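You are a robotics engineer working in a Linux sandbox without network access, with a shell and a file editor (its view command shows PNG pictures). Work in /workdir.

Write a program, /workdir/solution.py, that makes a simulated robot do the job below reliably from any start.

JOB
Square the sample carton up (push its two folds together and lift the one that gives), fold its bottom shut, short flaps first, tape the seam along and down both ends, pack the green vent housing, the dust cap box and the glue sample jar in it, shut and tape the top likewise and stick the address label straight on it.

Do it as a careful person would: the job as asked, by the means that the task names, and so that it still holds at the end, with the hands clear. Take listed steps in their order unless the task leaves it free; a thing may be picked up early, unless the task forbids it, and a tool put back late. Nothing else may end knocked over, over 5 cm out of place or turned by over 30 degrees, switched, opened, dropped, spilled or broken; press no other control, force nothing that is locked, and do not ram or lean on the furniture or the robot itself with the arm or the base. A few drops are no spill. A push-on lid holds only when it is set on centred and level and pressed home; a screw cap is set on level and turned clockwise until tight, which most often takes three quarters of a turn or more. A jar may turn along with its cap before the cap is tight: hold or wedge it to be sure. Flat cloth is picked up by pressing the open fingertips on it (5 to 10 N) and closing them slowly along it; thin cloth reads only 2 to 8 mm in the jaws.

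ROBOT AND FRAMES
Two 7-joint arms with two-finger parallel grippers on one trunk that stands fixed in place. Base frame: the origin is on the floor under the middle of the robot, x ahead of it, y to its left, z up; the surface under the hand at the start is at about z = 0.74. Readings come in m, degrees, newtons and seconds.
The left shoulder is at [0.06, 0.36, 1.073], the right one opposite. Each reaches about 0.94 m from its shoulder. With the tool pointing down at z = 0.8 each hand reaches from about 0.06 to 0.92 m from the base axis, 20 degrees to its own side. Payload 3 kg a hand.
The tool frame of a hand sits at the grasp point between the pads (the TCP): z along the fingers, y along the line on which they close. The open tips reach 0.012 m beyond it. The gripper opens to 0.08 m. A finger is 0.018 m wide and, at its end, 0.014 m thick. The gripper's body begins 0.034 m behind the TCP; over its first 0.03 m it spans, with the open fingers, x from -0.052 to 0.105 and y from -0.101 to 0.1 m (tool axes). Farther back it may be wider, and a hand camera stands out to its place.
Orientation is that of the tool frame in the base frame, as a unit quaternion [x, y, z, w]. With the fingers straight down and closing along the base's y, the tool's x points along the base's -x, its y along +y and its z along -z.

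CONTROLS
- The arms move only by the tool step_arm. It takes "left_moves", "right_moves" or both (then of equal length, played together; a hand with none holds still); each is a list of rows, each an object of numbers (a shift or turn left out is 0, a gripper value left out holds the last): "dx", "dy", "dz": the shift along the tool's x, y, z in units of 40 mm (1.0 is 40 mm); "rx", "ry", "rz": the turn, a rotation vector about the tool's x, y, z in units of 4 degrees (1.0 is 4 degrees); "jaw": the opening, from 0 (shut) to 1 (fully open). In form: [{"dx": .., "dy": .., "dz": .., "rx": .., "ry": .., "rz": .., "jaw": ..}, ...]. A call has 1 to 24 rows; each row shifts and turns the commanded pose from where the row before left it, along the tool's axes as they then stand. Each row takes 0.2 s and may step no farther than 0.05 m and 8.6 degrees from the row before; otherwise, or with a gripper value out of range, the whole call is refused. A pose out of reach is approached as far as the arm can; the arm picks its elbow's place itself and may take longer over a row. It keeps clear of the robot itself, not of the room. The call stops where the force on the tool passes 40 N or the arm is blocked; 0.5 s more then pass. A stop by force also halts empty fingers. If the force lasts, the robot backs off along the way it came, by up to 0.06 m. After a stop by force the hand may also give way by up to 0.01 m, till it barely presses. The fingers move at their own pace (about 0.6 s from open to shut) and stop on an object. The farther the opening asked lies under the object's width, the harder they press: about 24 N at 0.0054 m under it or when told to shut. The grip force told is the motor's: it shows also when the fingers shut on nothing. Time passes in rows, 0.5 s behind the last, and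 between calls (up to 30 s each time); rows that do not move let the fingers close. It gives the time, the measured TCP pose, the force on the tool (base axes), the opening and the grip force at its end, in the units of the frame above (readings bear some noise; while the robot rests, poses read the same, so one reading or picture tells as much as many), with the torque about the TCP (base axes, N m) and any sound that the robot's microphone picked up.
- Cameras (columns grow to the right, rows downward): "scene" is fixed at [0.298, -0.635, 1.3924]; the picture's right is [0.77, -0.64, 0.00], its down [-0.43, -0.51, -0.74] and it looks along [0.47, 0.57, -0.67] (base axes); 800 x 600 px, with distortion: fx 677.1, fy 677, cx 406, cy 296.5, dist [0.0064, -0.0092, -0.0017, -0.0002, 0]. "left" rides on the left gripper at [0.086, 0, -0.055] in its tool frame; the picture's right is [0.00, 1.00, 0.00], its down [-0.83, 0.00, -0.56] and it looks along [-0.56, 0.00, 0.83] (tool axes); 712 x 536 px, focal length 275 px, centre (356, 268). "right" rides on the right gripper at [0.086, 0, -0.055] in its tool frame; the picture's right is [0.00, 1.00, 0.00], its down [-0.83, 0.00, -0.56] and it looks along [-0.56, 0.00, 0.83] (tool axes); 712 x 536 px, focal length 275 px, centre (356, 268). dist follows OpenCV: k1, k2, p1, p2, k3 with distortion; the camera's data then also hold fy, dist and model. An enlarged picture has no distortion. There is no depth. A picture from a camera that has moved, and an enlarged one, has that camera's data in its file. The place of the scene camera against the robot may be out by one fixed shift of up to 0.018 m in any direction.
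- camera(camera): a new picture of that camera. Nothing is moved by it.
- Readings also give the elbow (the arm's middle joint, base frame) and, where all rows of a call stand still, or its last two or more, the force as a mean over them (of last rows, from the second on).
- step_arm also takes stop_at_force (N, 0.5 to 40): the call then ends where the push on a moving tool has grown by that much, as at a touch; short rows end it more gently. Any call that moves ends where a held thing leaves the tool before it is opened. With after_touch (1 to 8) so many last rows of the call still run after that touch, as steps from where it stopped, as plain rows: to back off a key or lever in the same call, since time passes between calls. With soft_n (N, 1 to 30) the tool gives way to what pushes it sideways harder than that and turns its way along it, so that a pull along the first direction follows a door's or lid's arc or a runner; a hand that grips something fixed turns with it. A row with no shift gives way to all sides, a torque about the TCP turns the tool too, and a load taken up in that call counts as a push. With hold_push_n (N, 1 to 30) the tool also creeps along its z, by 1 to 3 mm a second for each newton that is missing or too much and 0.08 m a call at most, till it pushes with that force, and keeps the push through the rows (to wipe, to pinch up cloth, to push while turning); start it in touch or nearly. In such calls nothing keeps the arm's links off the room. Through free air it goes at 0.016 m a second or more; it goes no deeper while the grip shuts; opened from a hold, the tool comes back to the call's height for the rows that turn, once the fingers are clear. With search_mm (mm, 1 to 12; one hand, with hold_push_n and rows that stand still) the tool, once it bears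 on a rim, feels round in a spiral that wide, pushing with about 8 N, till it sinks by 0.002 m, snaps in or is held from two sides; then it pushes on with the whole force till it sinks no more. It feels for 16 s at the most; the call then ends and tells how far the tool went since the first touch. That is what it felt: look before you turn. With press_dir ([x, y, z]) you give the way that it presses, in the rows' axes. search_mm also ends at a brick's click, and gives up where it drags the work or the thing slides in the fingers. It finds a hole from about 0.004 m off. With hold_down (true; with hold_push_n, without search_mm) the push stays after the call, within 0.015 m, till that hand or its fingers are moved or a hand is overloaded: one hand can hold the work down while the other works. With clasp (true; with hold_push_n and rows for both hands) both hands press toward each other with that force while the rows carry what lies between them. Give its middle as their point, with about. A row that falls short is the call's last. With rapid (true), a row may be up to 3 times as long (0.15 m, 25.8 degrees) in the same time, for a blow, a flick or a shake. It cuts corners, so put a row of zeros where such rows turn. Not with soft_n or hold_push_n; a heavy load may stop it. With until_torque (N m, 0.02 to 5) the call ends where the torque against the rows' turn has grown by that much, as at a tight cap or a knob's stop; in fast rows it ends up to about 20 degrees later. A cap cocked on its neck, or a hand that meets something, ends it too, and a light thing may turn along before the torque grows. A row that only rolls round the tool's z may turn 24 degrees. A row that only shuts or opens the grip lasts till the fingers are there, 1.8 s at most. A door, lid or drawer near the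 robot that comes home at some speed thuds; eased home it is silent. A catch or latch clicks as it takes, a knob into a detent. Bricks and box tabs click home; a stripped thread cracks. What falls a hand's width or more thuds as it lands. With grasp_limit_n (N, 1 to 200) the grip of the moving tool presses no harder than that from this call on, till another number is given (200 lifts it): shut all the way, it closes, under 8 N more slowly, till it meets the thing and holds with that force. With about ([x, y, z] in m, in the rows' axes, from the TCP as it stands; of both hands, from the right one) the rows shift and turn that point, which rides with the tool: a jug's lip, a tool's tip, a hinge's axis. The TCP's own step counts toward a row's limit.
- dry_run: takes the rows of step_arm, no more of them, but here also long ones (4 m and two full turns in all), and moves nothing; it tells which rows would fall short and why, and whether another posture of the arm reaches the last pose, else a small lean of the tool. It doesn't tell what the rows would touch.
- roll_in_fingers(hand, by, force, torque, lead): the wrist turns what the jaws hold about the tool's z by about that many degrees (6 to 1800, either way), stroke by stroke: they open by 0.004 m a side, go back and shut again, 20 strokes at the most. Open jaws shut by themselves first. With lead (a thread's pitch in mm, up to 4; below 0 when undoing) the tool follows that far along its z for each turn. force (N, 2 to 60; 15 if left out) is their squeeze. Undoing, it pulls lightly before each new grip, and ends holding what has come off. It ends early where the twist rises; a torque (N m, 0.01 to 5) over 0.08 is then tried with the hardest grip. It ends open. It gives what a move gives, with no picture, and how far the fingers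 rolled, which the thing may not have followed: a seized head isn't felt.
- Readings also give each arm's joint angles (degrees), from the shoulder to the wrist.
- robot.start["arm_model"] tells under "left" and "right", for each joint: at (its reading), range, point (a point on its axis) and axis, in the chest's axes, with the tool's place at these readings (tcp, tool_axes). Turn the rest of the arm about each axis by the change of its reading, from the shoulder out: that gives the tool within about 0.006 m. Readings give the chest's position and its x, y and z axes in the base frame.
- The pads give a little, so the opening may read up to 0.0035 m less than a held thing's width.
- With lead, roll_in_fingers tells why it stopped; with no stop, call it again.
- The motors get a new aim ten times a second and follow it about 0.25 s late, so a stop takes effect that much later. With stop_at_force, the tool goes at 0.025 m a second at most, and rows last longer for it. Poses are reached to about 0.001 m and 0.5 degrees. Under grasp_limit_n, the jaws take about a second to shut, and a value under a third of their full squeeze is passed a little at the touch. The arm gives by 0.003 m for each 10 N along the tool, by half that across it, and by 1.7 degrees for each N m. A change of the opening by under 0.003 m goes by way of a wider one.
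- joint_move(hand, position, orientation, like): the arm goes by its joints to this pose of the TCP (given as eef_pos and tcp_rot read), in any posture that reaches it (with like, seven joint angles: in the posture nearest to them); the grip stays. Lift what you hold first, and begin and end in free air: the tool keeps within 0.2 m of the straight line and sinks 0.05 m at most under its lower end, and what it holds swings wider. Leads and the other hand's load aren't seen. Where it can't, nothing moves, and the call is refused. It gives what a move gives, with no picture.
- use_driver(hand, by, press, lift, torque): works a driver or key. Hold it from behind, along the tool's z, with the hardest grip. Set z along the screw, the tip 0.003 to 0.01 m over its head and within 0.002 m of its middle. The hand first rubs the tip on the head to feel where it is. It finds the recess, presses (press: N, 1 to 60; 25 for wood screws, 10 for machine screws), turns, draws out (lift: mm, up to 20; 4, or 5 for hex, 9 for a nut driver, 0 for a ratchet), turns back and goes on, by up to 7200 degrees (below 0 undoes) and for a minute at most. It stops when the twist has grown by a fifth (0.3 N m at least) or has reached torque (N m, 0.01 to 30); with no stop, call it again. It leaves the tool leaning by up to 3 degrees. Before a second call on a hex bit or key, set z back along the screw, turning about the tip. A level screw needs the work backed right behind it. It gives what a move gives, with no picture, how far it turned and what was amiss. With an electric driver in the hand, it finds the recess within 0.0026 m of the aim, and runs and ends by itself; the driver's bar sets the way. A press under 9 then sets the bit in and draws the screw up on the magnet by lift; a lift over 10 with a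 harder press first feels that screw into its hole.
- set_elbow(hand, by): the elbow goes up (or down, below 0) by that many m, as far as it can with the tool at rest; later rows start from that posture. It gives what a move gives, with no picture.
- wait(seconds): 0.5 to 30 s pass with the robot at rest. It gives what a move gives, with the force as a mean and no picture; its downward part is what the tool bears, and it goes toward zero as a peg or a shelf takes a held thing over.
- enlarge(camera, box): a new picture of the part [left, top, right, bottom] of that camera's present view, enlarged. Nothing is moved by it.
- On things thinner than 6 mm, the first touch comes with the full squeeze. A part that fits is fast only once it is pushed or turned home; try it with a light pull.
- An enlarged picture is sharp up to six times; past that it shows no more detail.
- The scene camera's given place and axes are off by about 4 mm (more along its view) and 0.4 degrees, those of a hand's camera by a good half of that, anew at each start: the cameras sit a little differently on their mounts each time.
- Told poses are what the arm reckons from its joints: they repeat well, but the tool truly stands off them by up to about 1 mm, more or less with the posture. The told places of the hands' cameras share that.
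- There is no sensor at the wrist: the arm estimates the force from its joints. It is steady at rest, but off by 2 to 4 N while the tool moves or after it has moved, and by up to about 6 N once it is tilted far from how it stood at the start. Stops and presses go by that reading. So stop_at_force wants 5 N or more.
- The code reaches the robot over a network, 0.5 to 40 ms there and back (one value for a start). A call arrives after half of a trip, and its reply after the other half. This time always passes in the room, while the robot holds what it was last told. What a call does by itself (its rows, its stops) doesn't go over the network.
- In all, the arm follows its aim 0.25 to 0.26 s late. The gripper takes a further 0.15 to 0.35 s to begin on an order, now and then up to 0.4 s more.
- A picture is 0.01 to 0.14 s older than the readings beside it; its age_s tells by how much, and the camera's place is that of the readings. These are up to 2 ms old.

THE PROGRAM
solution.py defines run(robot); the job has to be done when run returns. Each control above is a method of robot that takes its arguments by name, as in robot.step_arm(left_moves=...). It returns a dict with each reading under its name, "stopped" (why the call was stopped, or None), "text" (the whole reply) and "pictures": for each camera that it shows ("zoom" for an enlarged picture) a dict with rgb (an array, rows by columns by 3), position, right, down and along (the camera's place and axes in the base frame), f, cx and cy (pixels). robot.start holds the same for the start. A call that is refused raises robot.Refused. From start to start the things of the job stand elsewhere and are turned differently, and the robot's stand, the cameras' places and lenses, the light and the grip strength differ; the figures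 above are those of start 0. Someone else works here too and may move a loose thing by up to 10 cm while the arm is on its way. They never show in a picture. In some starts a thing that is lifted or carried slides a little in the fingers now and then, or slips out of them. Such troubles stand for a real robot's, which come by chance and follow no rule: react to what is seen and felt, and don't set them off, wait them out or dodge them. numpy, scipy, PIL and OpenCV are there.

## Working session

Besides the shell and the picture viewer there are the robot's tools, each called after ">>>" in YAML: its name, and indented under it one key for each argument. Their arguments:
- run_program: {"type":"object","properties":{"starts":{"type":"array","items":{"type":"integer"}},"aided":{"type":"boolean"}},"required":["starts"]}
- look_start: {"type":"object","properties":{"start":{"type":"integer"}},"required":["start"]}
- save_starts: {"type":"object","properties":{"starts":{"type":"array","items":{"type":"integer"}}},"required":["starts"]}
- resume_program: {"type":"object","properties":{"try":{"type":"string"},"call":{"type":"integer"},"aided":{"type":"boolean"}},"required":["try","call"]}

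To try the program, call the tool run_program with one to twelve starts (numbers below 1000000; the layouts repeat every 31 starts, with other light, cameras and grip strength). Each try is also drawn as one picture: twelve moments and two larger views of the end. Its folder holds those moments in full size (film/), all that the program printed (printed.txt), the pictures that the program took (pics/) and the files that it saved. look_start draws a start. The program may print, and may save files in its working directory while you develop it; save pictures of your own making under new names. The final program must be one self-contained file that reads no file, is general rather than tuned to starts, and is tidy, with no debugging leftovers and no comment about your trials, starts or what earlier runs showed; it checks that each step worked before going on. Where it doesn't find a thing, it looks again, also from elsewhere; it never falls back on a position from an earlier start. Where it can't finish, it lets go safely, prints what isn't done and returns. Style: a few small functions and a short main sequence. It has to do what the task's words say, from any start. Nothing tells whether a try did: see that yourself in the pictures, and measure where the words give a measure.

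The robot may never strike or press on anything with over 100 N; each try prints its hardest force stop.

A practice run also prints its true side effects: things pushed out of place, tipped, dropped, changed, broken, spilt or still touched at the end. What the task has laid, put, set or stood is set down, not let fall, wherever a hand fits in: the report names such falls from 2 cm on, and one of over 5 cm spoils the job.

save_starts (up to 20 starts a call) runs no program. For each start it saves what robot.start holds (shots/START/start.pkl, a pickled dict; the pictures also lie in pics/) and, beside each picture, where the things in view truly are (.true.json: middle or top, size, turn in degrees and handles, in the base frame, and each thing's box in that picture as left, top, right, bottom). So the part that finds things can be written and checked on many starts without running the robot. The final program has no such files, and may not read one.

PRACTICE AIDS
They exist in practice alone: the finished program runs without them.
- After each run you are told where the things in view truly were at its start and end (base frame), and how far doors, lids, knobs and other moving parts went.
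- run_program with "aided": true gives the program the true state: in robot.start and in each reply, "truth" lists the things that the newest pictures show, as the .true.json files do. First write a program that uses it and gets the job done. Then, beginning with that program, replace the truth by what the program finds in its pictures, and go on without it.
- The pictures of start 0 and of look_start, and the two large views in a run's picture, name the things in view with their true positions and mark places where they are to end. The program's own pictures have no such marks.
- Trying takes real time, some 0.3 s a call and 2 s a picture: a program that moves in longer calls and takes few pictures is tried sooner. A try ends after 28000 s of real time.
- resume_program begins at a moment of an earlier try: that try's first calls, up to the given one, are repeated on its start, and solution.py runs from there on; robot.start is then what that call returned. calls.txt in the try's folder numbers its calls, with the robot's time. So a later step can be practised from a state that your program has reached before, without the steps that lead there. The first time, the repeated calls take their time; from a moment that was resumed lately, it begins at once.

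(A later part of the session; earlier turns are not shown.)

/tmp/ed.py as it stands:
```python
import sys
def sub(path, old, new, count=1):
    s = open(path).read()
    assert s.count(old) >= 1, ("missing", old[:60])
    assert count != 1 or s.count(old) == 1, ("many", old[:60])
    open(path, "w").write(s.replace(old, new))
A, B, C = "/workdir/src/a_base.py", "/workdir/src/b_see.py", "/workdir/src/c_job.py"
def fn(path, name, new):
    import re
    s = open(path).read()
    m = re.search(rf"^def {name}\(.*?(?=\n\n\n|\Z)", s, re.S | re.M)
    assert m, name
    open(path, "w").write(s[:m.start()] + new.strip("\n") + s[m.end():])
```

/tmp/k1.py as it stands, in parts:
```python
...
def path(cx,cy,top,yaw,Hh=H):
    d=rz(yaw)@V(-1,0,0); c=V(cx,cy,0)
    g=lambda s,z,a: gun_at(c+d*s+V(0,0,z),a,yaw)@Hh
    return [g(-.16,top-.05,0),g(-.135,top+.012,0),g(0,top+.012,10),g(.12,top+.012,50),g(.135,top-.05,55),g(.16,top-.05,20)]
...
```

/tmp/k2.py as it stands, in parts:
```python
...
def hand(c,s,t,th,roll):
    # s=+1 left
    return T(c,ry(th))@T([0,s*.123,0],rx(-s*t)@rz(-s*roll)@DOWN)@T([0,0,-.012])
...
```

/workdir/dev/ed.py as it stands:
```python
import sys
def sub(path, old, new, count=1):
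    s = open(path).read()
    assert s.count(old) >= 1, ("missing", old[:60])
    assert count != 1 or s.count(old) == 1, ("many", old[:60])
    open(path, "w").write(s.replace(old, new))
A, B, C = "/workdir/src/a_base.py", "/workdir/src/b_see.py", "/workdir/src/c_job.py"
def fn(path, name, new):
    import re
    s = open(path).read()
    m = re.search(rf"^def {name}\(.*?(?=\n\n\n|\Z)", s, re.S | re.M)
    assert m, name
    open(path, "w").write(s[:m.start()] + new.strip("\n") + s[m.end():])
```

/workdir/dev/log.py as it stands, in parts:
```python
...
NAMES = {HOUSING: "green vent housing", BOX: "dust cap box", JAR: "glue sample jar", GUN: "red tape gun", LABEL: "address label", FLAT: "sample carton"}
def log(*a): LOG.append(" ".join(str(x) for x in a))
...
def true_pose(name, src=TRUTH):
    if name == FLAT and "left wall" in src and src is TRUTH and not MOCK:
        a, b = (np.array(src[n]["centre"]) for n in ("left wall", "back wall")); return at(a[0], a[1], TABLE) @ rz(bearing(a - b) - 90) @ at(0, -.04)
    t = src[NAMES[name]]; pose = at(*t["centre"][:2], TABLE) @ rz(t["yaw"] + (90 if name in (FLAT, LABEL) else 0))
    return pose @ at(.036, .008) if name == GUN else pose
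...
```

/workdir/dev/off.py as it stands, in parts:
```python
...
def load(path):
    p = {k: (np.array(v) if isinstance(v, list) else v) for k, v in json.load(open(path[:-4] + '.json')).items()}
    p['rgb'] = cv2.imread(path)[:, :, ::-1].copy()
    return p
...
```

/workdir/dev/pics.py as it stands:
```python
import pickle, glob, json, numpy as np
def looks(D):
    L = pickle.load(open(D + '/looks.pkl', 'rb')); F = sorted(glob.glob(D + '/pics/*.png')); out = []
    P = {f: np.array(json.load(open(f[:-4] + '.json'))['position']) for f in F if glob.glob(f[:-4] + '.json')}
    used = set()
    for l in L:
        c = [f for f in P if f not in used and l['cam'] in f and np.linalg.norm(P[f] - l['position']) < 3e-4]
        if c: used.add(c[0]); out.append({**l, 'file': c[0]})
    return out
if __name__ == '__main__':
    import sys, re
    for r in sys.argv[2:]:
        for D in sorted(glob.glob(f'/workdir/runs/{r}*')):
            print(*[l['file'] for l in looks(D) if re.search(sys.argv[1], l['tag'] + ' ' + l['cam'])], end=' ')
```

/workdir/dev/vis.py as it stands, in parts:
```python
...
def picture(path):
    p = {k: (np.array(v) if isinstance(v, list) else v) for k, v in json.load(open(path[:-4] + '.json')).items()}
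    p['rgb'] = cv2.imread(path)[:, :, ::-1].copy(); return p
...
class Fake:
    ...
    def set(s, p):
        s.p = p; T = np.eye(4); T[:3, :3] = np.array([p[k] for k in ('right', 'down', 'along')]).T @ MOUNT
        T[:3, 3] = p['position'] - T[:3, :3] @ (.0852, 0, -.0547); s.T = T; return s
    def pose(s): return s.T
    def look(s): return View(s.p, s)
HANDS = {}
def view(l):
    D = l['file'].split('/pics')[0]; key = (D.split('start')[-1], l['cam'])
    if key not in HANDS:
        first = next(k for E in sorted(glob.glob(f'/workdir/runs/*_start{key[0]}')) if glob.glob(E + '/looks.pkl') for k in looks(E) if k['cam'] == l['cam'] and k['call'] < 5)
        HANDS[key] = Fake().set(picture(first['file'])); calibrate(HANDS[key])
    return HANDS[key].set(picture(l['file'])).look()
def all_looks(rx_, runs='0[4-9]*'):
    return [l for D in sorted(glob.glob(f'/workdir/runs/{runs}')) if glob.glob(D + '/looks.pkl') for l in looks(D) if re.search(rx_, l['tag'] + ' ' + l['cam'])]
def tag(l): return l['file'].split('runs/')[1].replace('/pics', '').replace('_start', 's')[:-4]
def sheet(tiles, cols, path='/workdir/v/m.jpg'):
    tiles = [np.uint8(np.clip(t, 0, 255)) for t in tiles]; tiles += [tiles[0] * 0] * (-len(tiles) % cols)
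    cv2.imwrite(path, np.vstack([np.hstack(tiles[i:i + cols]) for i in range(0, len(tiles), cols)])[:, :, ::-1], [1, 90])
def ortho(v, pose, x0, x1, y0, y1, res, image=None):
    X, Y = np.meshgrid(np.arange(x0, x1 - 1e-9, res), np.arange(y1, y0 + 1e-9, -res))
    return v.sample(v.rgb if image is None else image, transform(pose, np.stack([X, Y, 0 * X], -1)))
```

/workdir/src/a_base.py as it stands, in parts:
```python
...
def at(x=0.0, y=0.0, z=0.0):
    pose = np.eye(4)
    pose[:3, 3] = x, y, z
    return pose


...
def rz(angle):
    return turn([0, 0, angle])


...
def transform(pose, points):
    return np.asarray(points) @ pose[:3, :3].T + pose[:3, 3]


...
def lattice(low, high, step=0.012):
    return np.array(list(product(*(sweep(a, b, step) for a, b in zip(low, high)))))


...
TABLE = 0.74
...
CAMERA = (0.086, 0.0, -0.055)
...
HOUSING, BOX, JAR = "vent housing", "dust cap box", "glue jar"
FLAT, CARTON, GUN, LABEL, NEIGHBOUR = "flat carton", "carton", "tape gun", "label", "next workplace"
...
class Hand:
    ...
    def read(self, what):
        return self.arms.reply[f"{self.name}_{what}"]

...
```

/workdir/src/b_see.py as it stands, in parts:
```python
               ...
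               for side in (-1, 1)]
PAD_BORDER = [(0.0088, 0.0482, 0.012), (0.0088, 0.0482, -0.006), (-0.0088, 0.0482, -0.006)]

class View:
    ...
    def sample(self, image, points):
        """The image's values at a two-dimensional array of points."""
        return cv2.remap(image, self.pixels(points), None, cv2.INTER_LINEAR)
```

```bash
cd /workdir && python3 - <<'E'
exec(open('/workdir/dev/ed.py').read())
sub(B,"PAD_BORDER = [(0.0088, 0.0482, 0.012), (0.0088, 0.0482, -0.006), (-0.0088, 0.0482, -0.006)]",
"PAD_BORDER = np.vstack([lattice((0.0088, 0.0489, -0.003), (0.0088, 0.0489, 0.008), 0.001),\n                        lattice((-0.007, 0.0489, -0.0044), (0.007, 0.0489, -0.0044), 0.001)])\nWOOD = np.array([160, 122, 72])")
open(B,'a').write('''def best_fit(score, spans, finest):
    """The parameters within their spans that score best, and their score; score takes one row for each candidate."""
    best, steps, reach = np.zeros(len(spans)), np.divide(spans, 6), 6
    while True:
        candidates = best + steps * np.array(list(product(range(-reach, reach + 1), repeat=len(spans))))
        scores = score(candidates)
        best = candidates[scores.argmax()]
        if steps[0] <= finest:
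            return best, scores.max()
        steps, reach = steps / 2, 3


def calibrate(hand):
    """Finds the camera's true place from the pads' borders, and its colour cast from the wooden top."""
    view = hand.look()
    pads, fingers = (np.vstack([(PAD_BORDER + (0, shift, 0)) * (1, side, 1) for side in (-1, 1)]) for shift in (-0.0007, 0.0007))

    def contrast(shifts):
        light, dark = (view.sample(view.rgb.min(2), transform(hand.pose(), points - shifts[:, None])) for points in (fingers, pads))
        return np.tanh((light - dark) / 100).mean(1)

    hand.camera = hand.camera + best_fit(contrast, (0.009, 0.009, 0.009), 0.0002)[0]
    table = view.sample(view.rgb * view.free[..., None], lattice((0.55, -0.9, TABLE), (0.95, 0.3, TABLE))[None])[0]
    hand.gain = WOOD / np.median(table[table[:, 0] > 1.7 * table[:, 2] + 1], axis=0)


''')
E
python3 - <<'E'
exec(open('/workdir/dev/vis.py').read())
L=all_looks('survey','047*')
tiles=[]
for l in L[:24]:
    v=view(l); im=cv2.resize(v.rgb*(.5+.5*v.free[...,None]),(356,268)); tiles.append(im)
sheet(tiles,4)
for k,h in HANDS.items(): print(k,(h.camera-np.array(CAMERA))*1000,h.gain)
E
```

```text
('31', 'left') [-0.75   -3.      0.9375] [1.0073 0.9997 0.8675]
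('31', 'right') [-0.1875  0.5625  2.0625] [1.1225 1.0809 0.9215]
('32', 'left') [-2.4375 -0.9375  1.6875] [1.2076 1.1223 0.9629]
('32', 'right') [-0.75   -2.0625  1.125 ] [1.0713 1.0977 0.9487]
('33', 'left') [ 1.875   1.5    -1.3125] [1.0158 1.0074 0.924 ]
('33', 'right') [ 0.9375 -0.9375 -2.8125] [1.0095 1.0416 0.9911]
('34', 'left') [-0.9375 -1.5     1.3125] [1.1521 1.1174 0.9658]
('34', 'right') [-2.8125 -0.375   1.875 ] [1.3192 1.326  1.1884]
('35', 'left') [-0.75    0.9375  2.8125] [1.0328 1.0395 0.9434]
('35', 'right') [-3.5625 -3.      6.75  ] [0.9847 0.9837 0.9018]
('36', 'left') [-2.0625  2.0625  4.125 ] [1.1152 1.1111 0.9669]
('36', 'right') [-2.0625 -1.3125 -0.5625] [1.1165 1.1069 0.9513]
```

View /workdir/v/m.jpg

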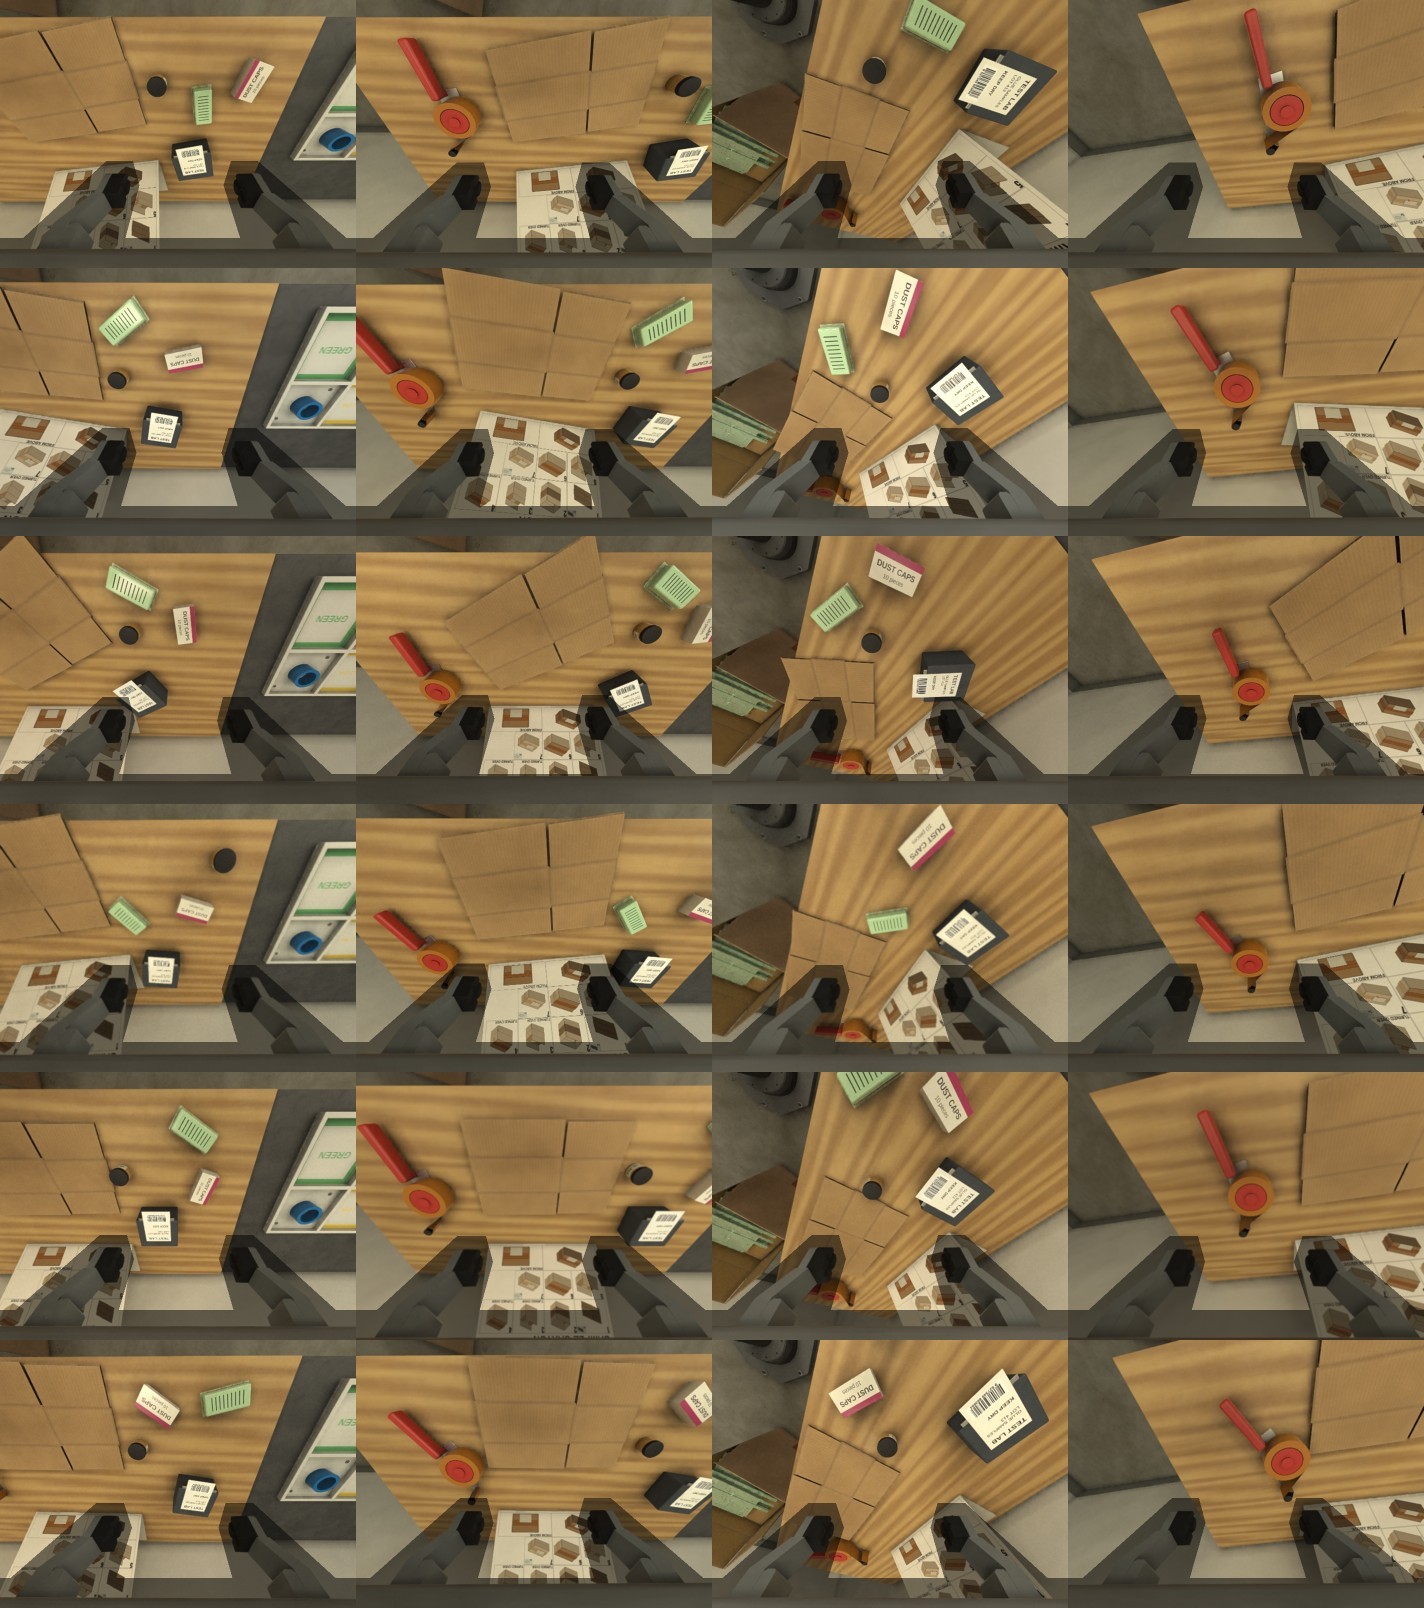

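```bash
cd /workdir && sed -i 's/WOOD = np.array(\[160, 122, 72\])/WOOD = np.array([150, 116, 78])/; s/> 1.7 \* table/> 1.4 * table/' src/b_see.py && python3 - <<'E'
exec(open('/workdir/dev/vis.py').read())
L=all_looks('find<','0[5-7][0347]*')
tiles=[]
def grid(im,x0,y1,res,g):
    im=np.ascontiguousarray(im)
    for x in np.arange(-.5,.5,g):
        for y in np.arange(-.5,.5,g): cv2.circle(im,(int(round((x-x0)/res)),int(round((y1-y)/res))),2 if abs(x)+abs(y)<1e-6 else 0,(0,255,255),-1)
    return im
for n,z in ((HOUSING,.03),(BOX,.036),(JAR,.045),(LABEL,.075)):
    c=[l for l in L if NAMES[n] in l['truth'] and l['truth'][NAMES[n]]['centre'][2]<.82]
    def q(l):
        p=picture.__globals__['json'].load(open(l['file'][:-4]+'.json')); d=np.array(l['truth'][NAMES[n]]['centre'])-p['position']; return np.linalg.norm(d)+(abs(d@p['right'])>.4*(d@p['along']))+(not -.6<d@p['down']/(d@p['along'])<.15)
    c=sorted(c,key=q); seen=set()
    for l in c:
        s=tag(l)[3:7]
        if s in seen or len(seen)==3: continue
        seen.add(s); tiles.append(grid(ortho(view(l),true_pose(n,l['truth'])@at(z=z),-.08,.08,-.05,.05,.0004),-.08,.05,.0004,.01))
    print(n,l['truth'][NAMES[n]])
l=[l for l in L if 'gun' in l['tag']][-1]; print(l['truth'][NAMES[GUN]])
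for x,z in ((-.13,.046),(0,.056),(.08,.056)): tiles.append(grid(ortho(view(l),true_pose(GUN,l['truth'])@at(z=z),x-.096,x+.096,-.07,.05,.00048),x-.096,.05,.00048,.01))
sheet(tiles,3)
E
```

```text
vent housing {'name': 'green vent housing', 'centre': [0.819, 0.336, 0.755], 'size': [0.11, 0.054, 0.03], 'yaw': 89.0, 'tilt': 0, 'foot_top_z': [0.74, 0.77]}Traceback (most recent call last):
  File "<stdin>", line 17, in <module>
  File "<string>", line 21, in view
StopIteration
```

View /workdir/v/m.jpg

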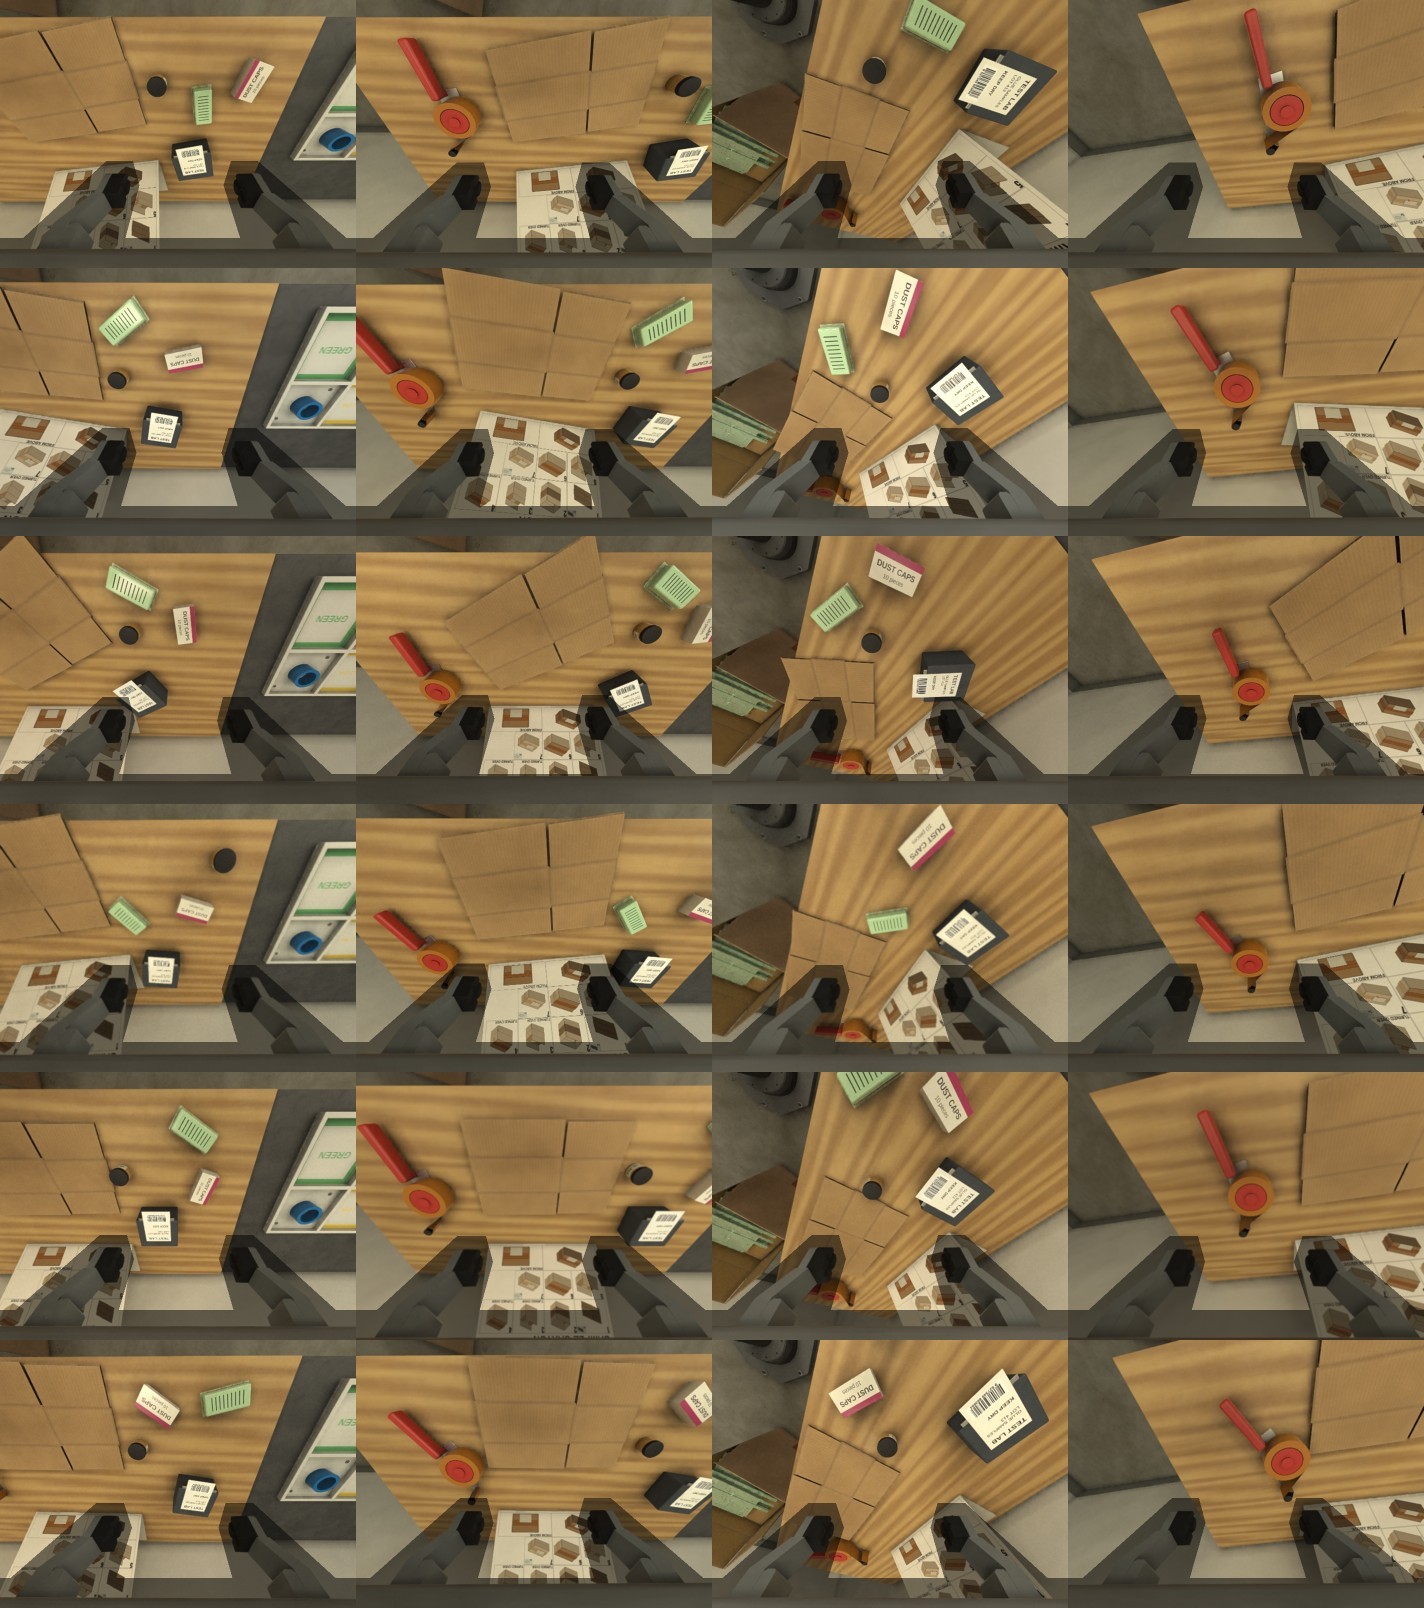

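```bash
cd /workdir && sed -i "s/and k\['call'\] < 5)/and re.search('survey|calibrate', k['tag']))/" dev/vis.py && cat >> dev/vis.py <<'E'
def grid(im,x0,y1,res,g):
    im=np.ascontiguousarray(im)
    for x in np.arange(-.5,.5,g):
        for y in np.arange(-.5,.5,g): cv2.circle(im,(int(round((x-x0)/res)),int(round((y1-y)/res))),2 if abs(x)+abs(y)<1e-6 else 0,(0,255,255),-1)
    return im
import os
if os.path.exists('/workdir/v/m.jpg'): os.remove('/workdir/v/m.jpg')
E
python3 - <<'E'
exec(open('/workdir/dev/vis.py').read())
for D in ('057_start45','057_start47','057_start51','063_start65','048_start43'):
    L=pickle.load(open(f'/workdir/runs/{D}/looks.pkl','rb')); print(D,len(L),len(looks('/workdir/runs/'+D)),[(l['tag'],l['cam']) for l in L[:4]],[l['file'][-14:] for l in looks('/workdir/runs/'+D)[:4]])
E
```

```text
057_start45 13 13 [('survey', 'left'), ('survey', 'right'), ('survey', 'left'), ('survey', 'right')] ['s/002_left.png', '/003_right.png', 's/006_left.png', '/007_right.png']
057_start47 42 42 [('survey', 'left'), ('survey', 'right'), ('survey', 'left'), ('survey', 'right')] ['s/002_left.png', '/003_right.png', 's/006_left.png', '/007_right.png']
057_start51 22 22 [('survey', 'left'), ('survey', 'right'), ('survey', 'left'), ('survey', 'right')] ['s/002_left.png', '/003_right.png', 's/005_left.png', '/006_right.png']
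063_start65 5 5 [('survey', 'left'), ('survey', 'right'), ('survey', 'left'), ('survey', 'right')] ['s/002_left.png', '/003_right.png', 's/005_left.png', '/006_right.png']
048_start43 10 10 [('survey', 'left'), ('survey', 'right'), ('survey', 'left'), ('survey', 'right')] ['s/002_left.png', '/003_right.png', 's/006_left.png', '/007_right.png']
```

```bash
cd /workdir && python3 - <<'E'
exec(open('/workdir/dev/vis.py').read())
L=all_looks('find<','0[5-7][0347]*')
tiles=[]
for n,z in ((HOUSING,.03),(BOX,.036),(JAR,.045),(LABEL,.075)):
    c=[l for l in L if NAMES[n] in l['truth'] and l['truth'][NAMES[n]]['centre'][2]<.82]
    def q(l):
        p=json.load(open(l['file'][:-4]+'.json')); d=np.array(l['truth'][NAMES[n]]['centre'])-p['position']; return np.linalg.norm(d)+(abs(d@p['right'])>.4*(d@p['along']))+(not -.6<d@p['down']/(d@p['along'])<.15)
    c=sorted(c,key=q); seen=set()
    for l in c:
        s=tag(l)[3:7]
        if s in seen or len(seen)==3: continue
        seen.add(s); tiles.append(grid(ortho(view(l),true_pose(n,l['truth'])@at(z=z),-.08,.08,-.05,.05,.0004),-.08,.05,.0004,.01))
    print(n,l['truth'][NAMES[n]])
l=[l for l in L if 'gun' in l['tag']][-1]; print(l['truth'][NAMES[GUN]])
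for x,z in ((-.13,.046),(0,.056),(.08,.056)): tiles.append(grid(ortho(view(l),true_pose(GUN,l['truth'])@at(z=z),x-.096,x+.096,-.07,.05,.00048),x-.096,.05,.00048,.01))
sheet(tiles,3)
E
```

```text
vent housing {'name': 'green vent housing', 'centre': [0.819, 0.336, 0.755], 'size': [0.11, 0.054, 0.03], 'yaw': 89.0, 'tilt': 0, 'foot_top_z': [0.74, 0.77]}Traceback (most recent call last):
  File "<stdin>", line 12, in <module>
  File "<string>", line 21, in view
StopIteration
```

View /workdir/v/m.jpg

```text
The path /workdir/v/m.jpg does not exist. Please provide a valid path.
```

```bash
cd /workdir && ls -d runs/0[5-7][0347]* | tr '\n' ' '; python3 - <<'E'
exec(open('/workdir/dev/vis.py').read())
for D in sorted(glob.glob('/workdir/runs/0[4-7]*')):
    if glob.glob(D+'/looks.pkl'):
        L=looks(D); c={l['cam'] for l in L}
        if 'scene' in c: print(D,c)
E
sed -i "s/for l in looks(D) if re.search(rx_/for l in looks(D) if l['cam'] != 'scene' and re.search(rx_/" dev/vis.py
python3 - <<'E'
exec(open('/workdir/dev/vis.py').read())
L=all_looks('find<','0[5-7][0347]*')
tiles=[]
for n,z in ((HOUSING,.03),(BOX,.036),(JAR,.045),(LABEL,.075)):
    c=[l for l in L if NAMES[n] in l['truth'] and l['truth'][NAMES[n]]['centre'][2]<.82]
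    def q(l):
        p=json.load(open(l['file'][:-4]+'.json')); d=np.array(l['truth'][NAMES[n]]['centre'])-p['position']; return np.linalg.norm(d)+(abs(d@p['right'])>.4*(d@p['along']))+(not -.6<d@p['down']/(d@p['along'])<.15)
    c=sorted(c,key=q); seen=set()
    for l in c:
        s=tag(l)[3:7]
        if s in seen or len(seen)==3: continue
        seen.add(s); tiles.append(grid(ortho(view(l),true_pose(n,l['truth'])@at(z=z),-.08,.08,-.05,.05,.0004),-.08,.05,.0004,.01))
    print(n,l['truth'][NAMES[n]]['size'])
l=[l for l in L if 'gun' in l['tag']][-1]
for x,z in ((-.13,.046),(0,.056),(.08,.056)): tiles.append(grid(ortho(view(l),true_pose(GUN,l['truth'])@at(z=z),x-.096,x+.096,-.07,.05,.00048),x-.096,.05,.00048,.01))
sheet(tiles,3)
E
```

```text
runs/050_start43 runs/053_start43 runs/054_start43 runs/057_start45 runs/057_start47 runs/057_start51 runs/060_start45 runs/060_start51 runs/060_start65 runs/063_start45 runs/063_start51 runs/063_start65 runs/064_start45 runs/067_start45 runs/070_start45 /workdir/runs/050_start43 {'scene'}
/workdir/runs/060_start65 {'left', 'right', 'scene'}
vent housing [0.11, 0.054, 0.03]
dust cap box [0.09, 0.05, 0.036]
glue jar [0.047, 0.047, 0.045]
label [0.076, 0.114, 0.0]
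```

View /workdir/v/m.jpg

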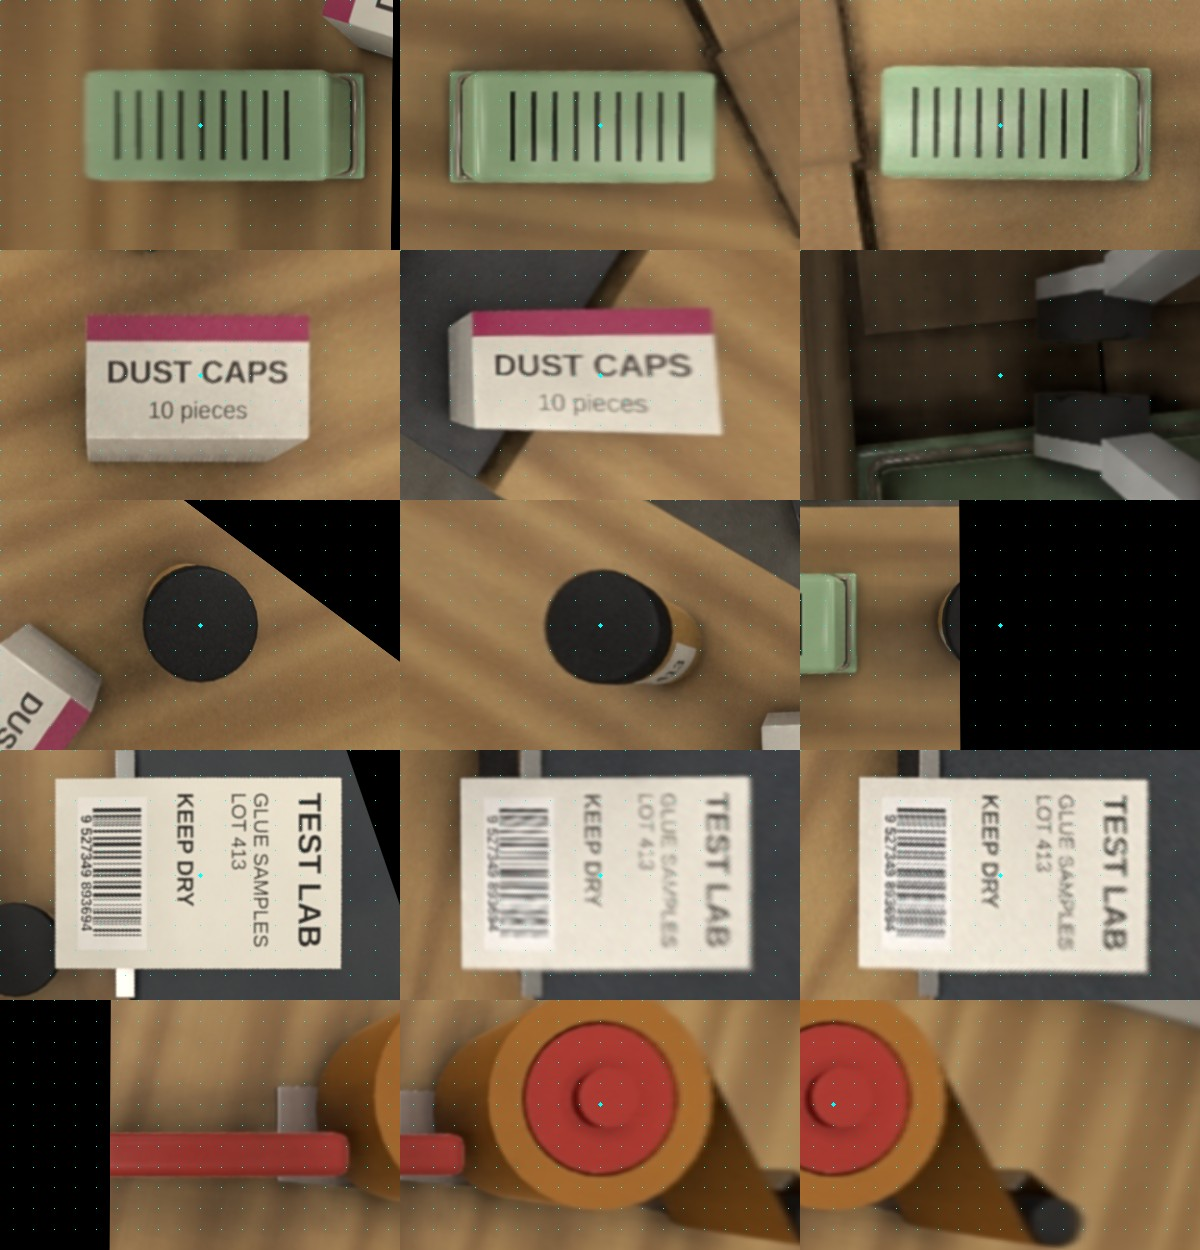

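```bash
cd /workdir && python3 - <<'E'
exec(open('/workdir/dev/vis.py').read())
S=set()
for D in glob.glob('/workdir/runs/*/looks.pkl'):
    for l in pickle.load(open(D,'rb')):
        for n,t in l['truth'].items():
            if 'foot_top_z' in t and .72<t['foot_top_z'][0]<.7385: S.add((n,t['tilt'],*t['foot_top_z']))
print(sorted(S)[:14])
L=all_looks('drag','057*')
tiles=[]
for l in (L[0],L[3],L[-1]):
    v=view(l); im=ortho(v,true_pose(FLAT,l['truth'])@at(z=.011)@rz(90),-.32,.16,-.16,.16,.001); g=np.log(im+4)
    b=cv2.GaussianBlur(g[...,2]+g[...,0]*.8-1.8*g[...,1],(0,0),1.5)
    line=cv2.morphologyEx(cv2.GaussianBlur(g[...,1],(0,0),1),cv2.MORPH_BLACKHAT,np.ones((9,9)))
    tiles+=[grid(im,-.32,.16,.001,.02),np.dstack([(b+.18)*1200+128]*3),np.dstack([line*1500]*3)]
sheet(tiles,3)
print({k:(transform(np.linalg.inv(true_pose(FLAT,l['truth'])),t['centre']),t.get('size')) for k,t in l['truth'].items() if 'wall' in k or 'top flap' in k})
E
```

```text
[('dust cap box', 9, 0.73, 0.782), ('green vent housing', 8, 0.73, 0.776)]
{'back wall': (array([ 0.0012, -0.16  ,  0.011 ]), None), 'left wall': (array([0.0007, 0.04  , 0.008 ]), None), 'back top flap': (array([ 0.0932, -0.1597,  0.011 ]), None), 'front top flap': (array([0.092 , 0.0004, 0.002 ]), None), 'left top flap': (array([0.0877, 0.0405, 0.008 ]), None)}
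```

View /workdir/v/m.jpg

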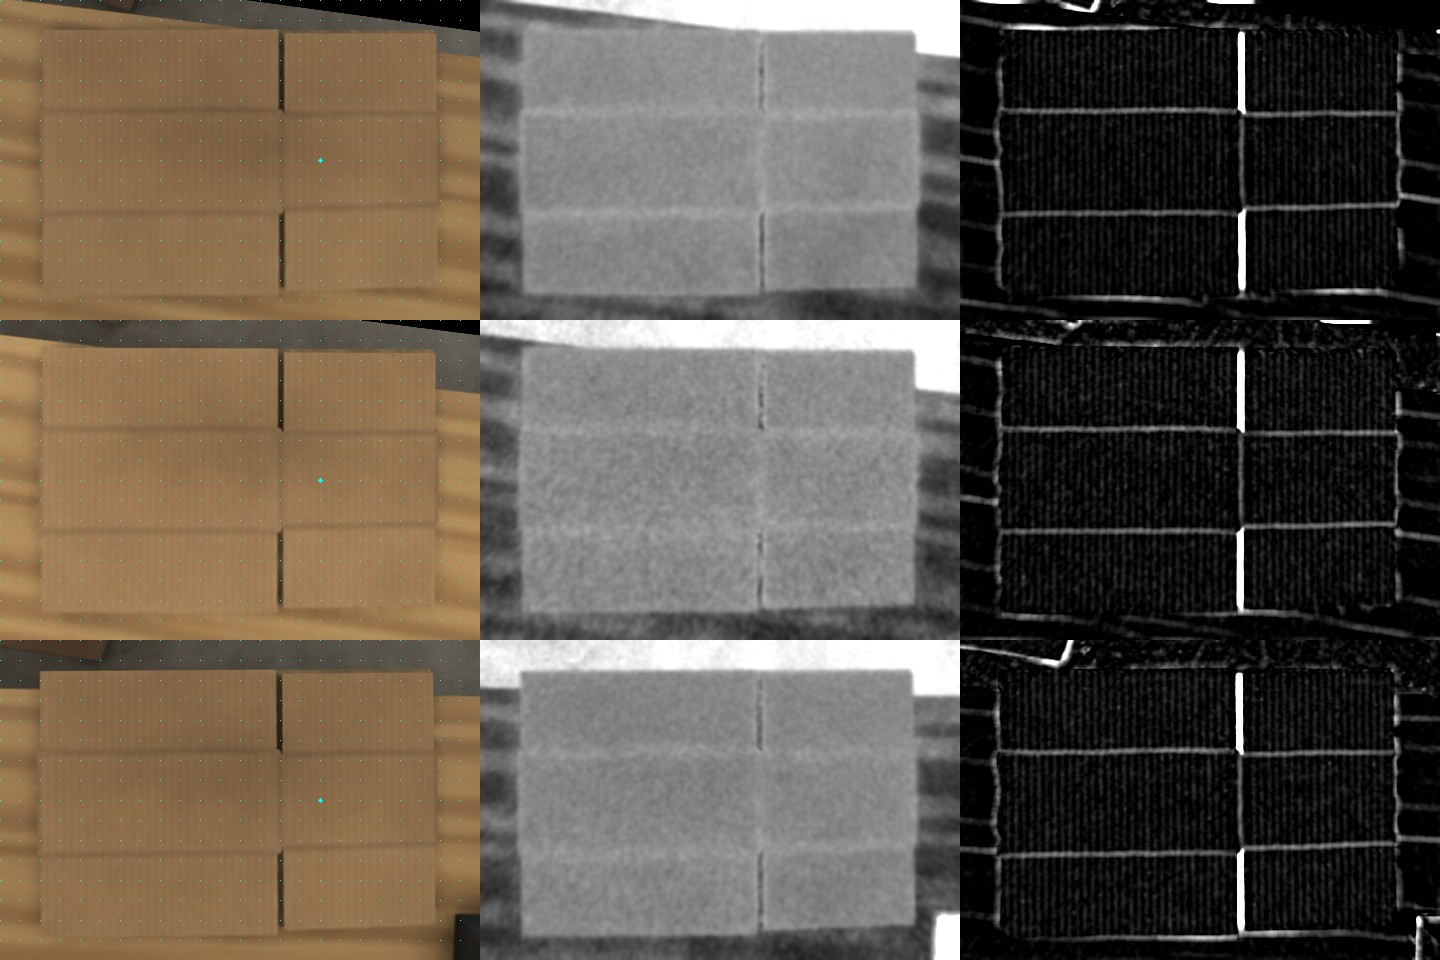

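```bash
cd /workdir; python3 - <<'E'
exec(open('/workdir/dev/vis.py').read())
L=all_looks('find_carton|check_short|check_packed','057_start47')
print([l['tag'][-9:] for l in L])
tiles=[]
for i in (0,1,2,4,6,7,10,11,13,14,15,16):
    v=view(L[i]); tiles.append(cv2.resize(v.rgb[:420]*1.25,(475,280),interpolation=cv2.INTER_AREA))
sheet(tiles,3)
E
```

```text
['g_to_work', 'g_to_work', 'fold_shut', 'fold_shut', 'turn_over', 'turn_over', 'g_to_work', 'g_to_work', '<pack_one', '<pack_one', '<pack_one', 'g_to_work', 'g_to_work', 'fold_shut', 'fold_shut', 'ick_label', 'ick_label']
```

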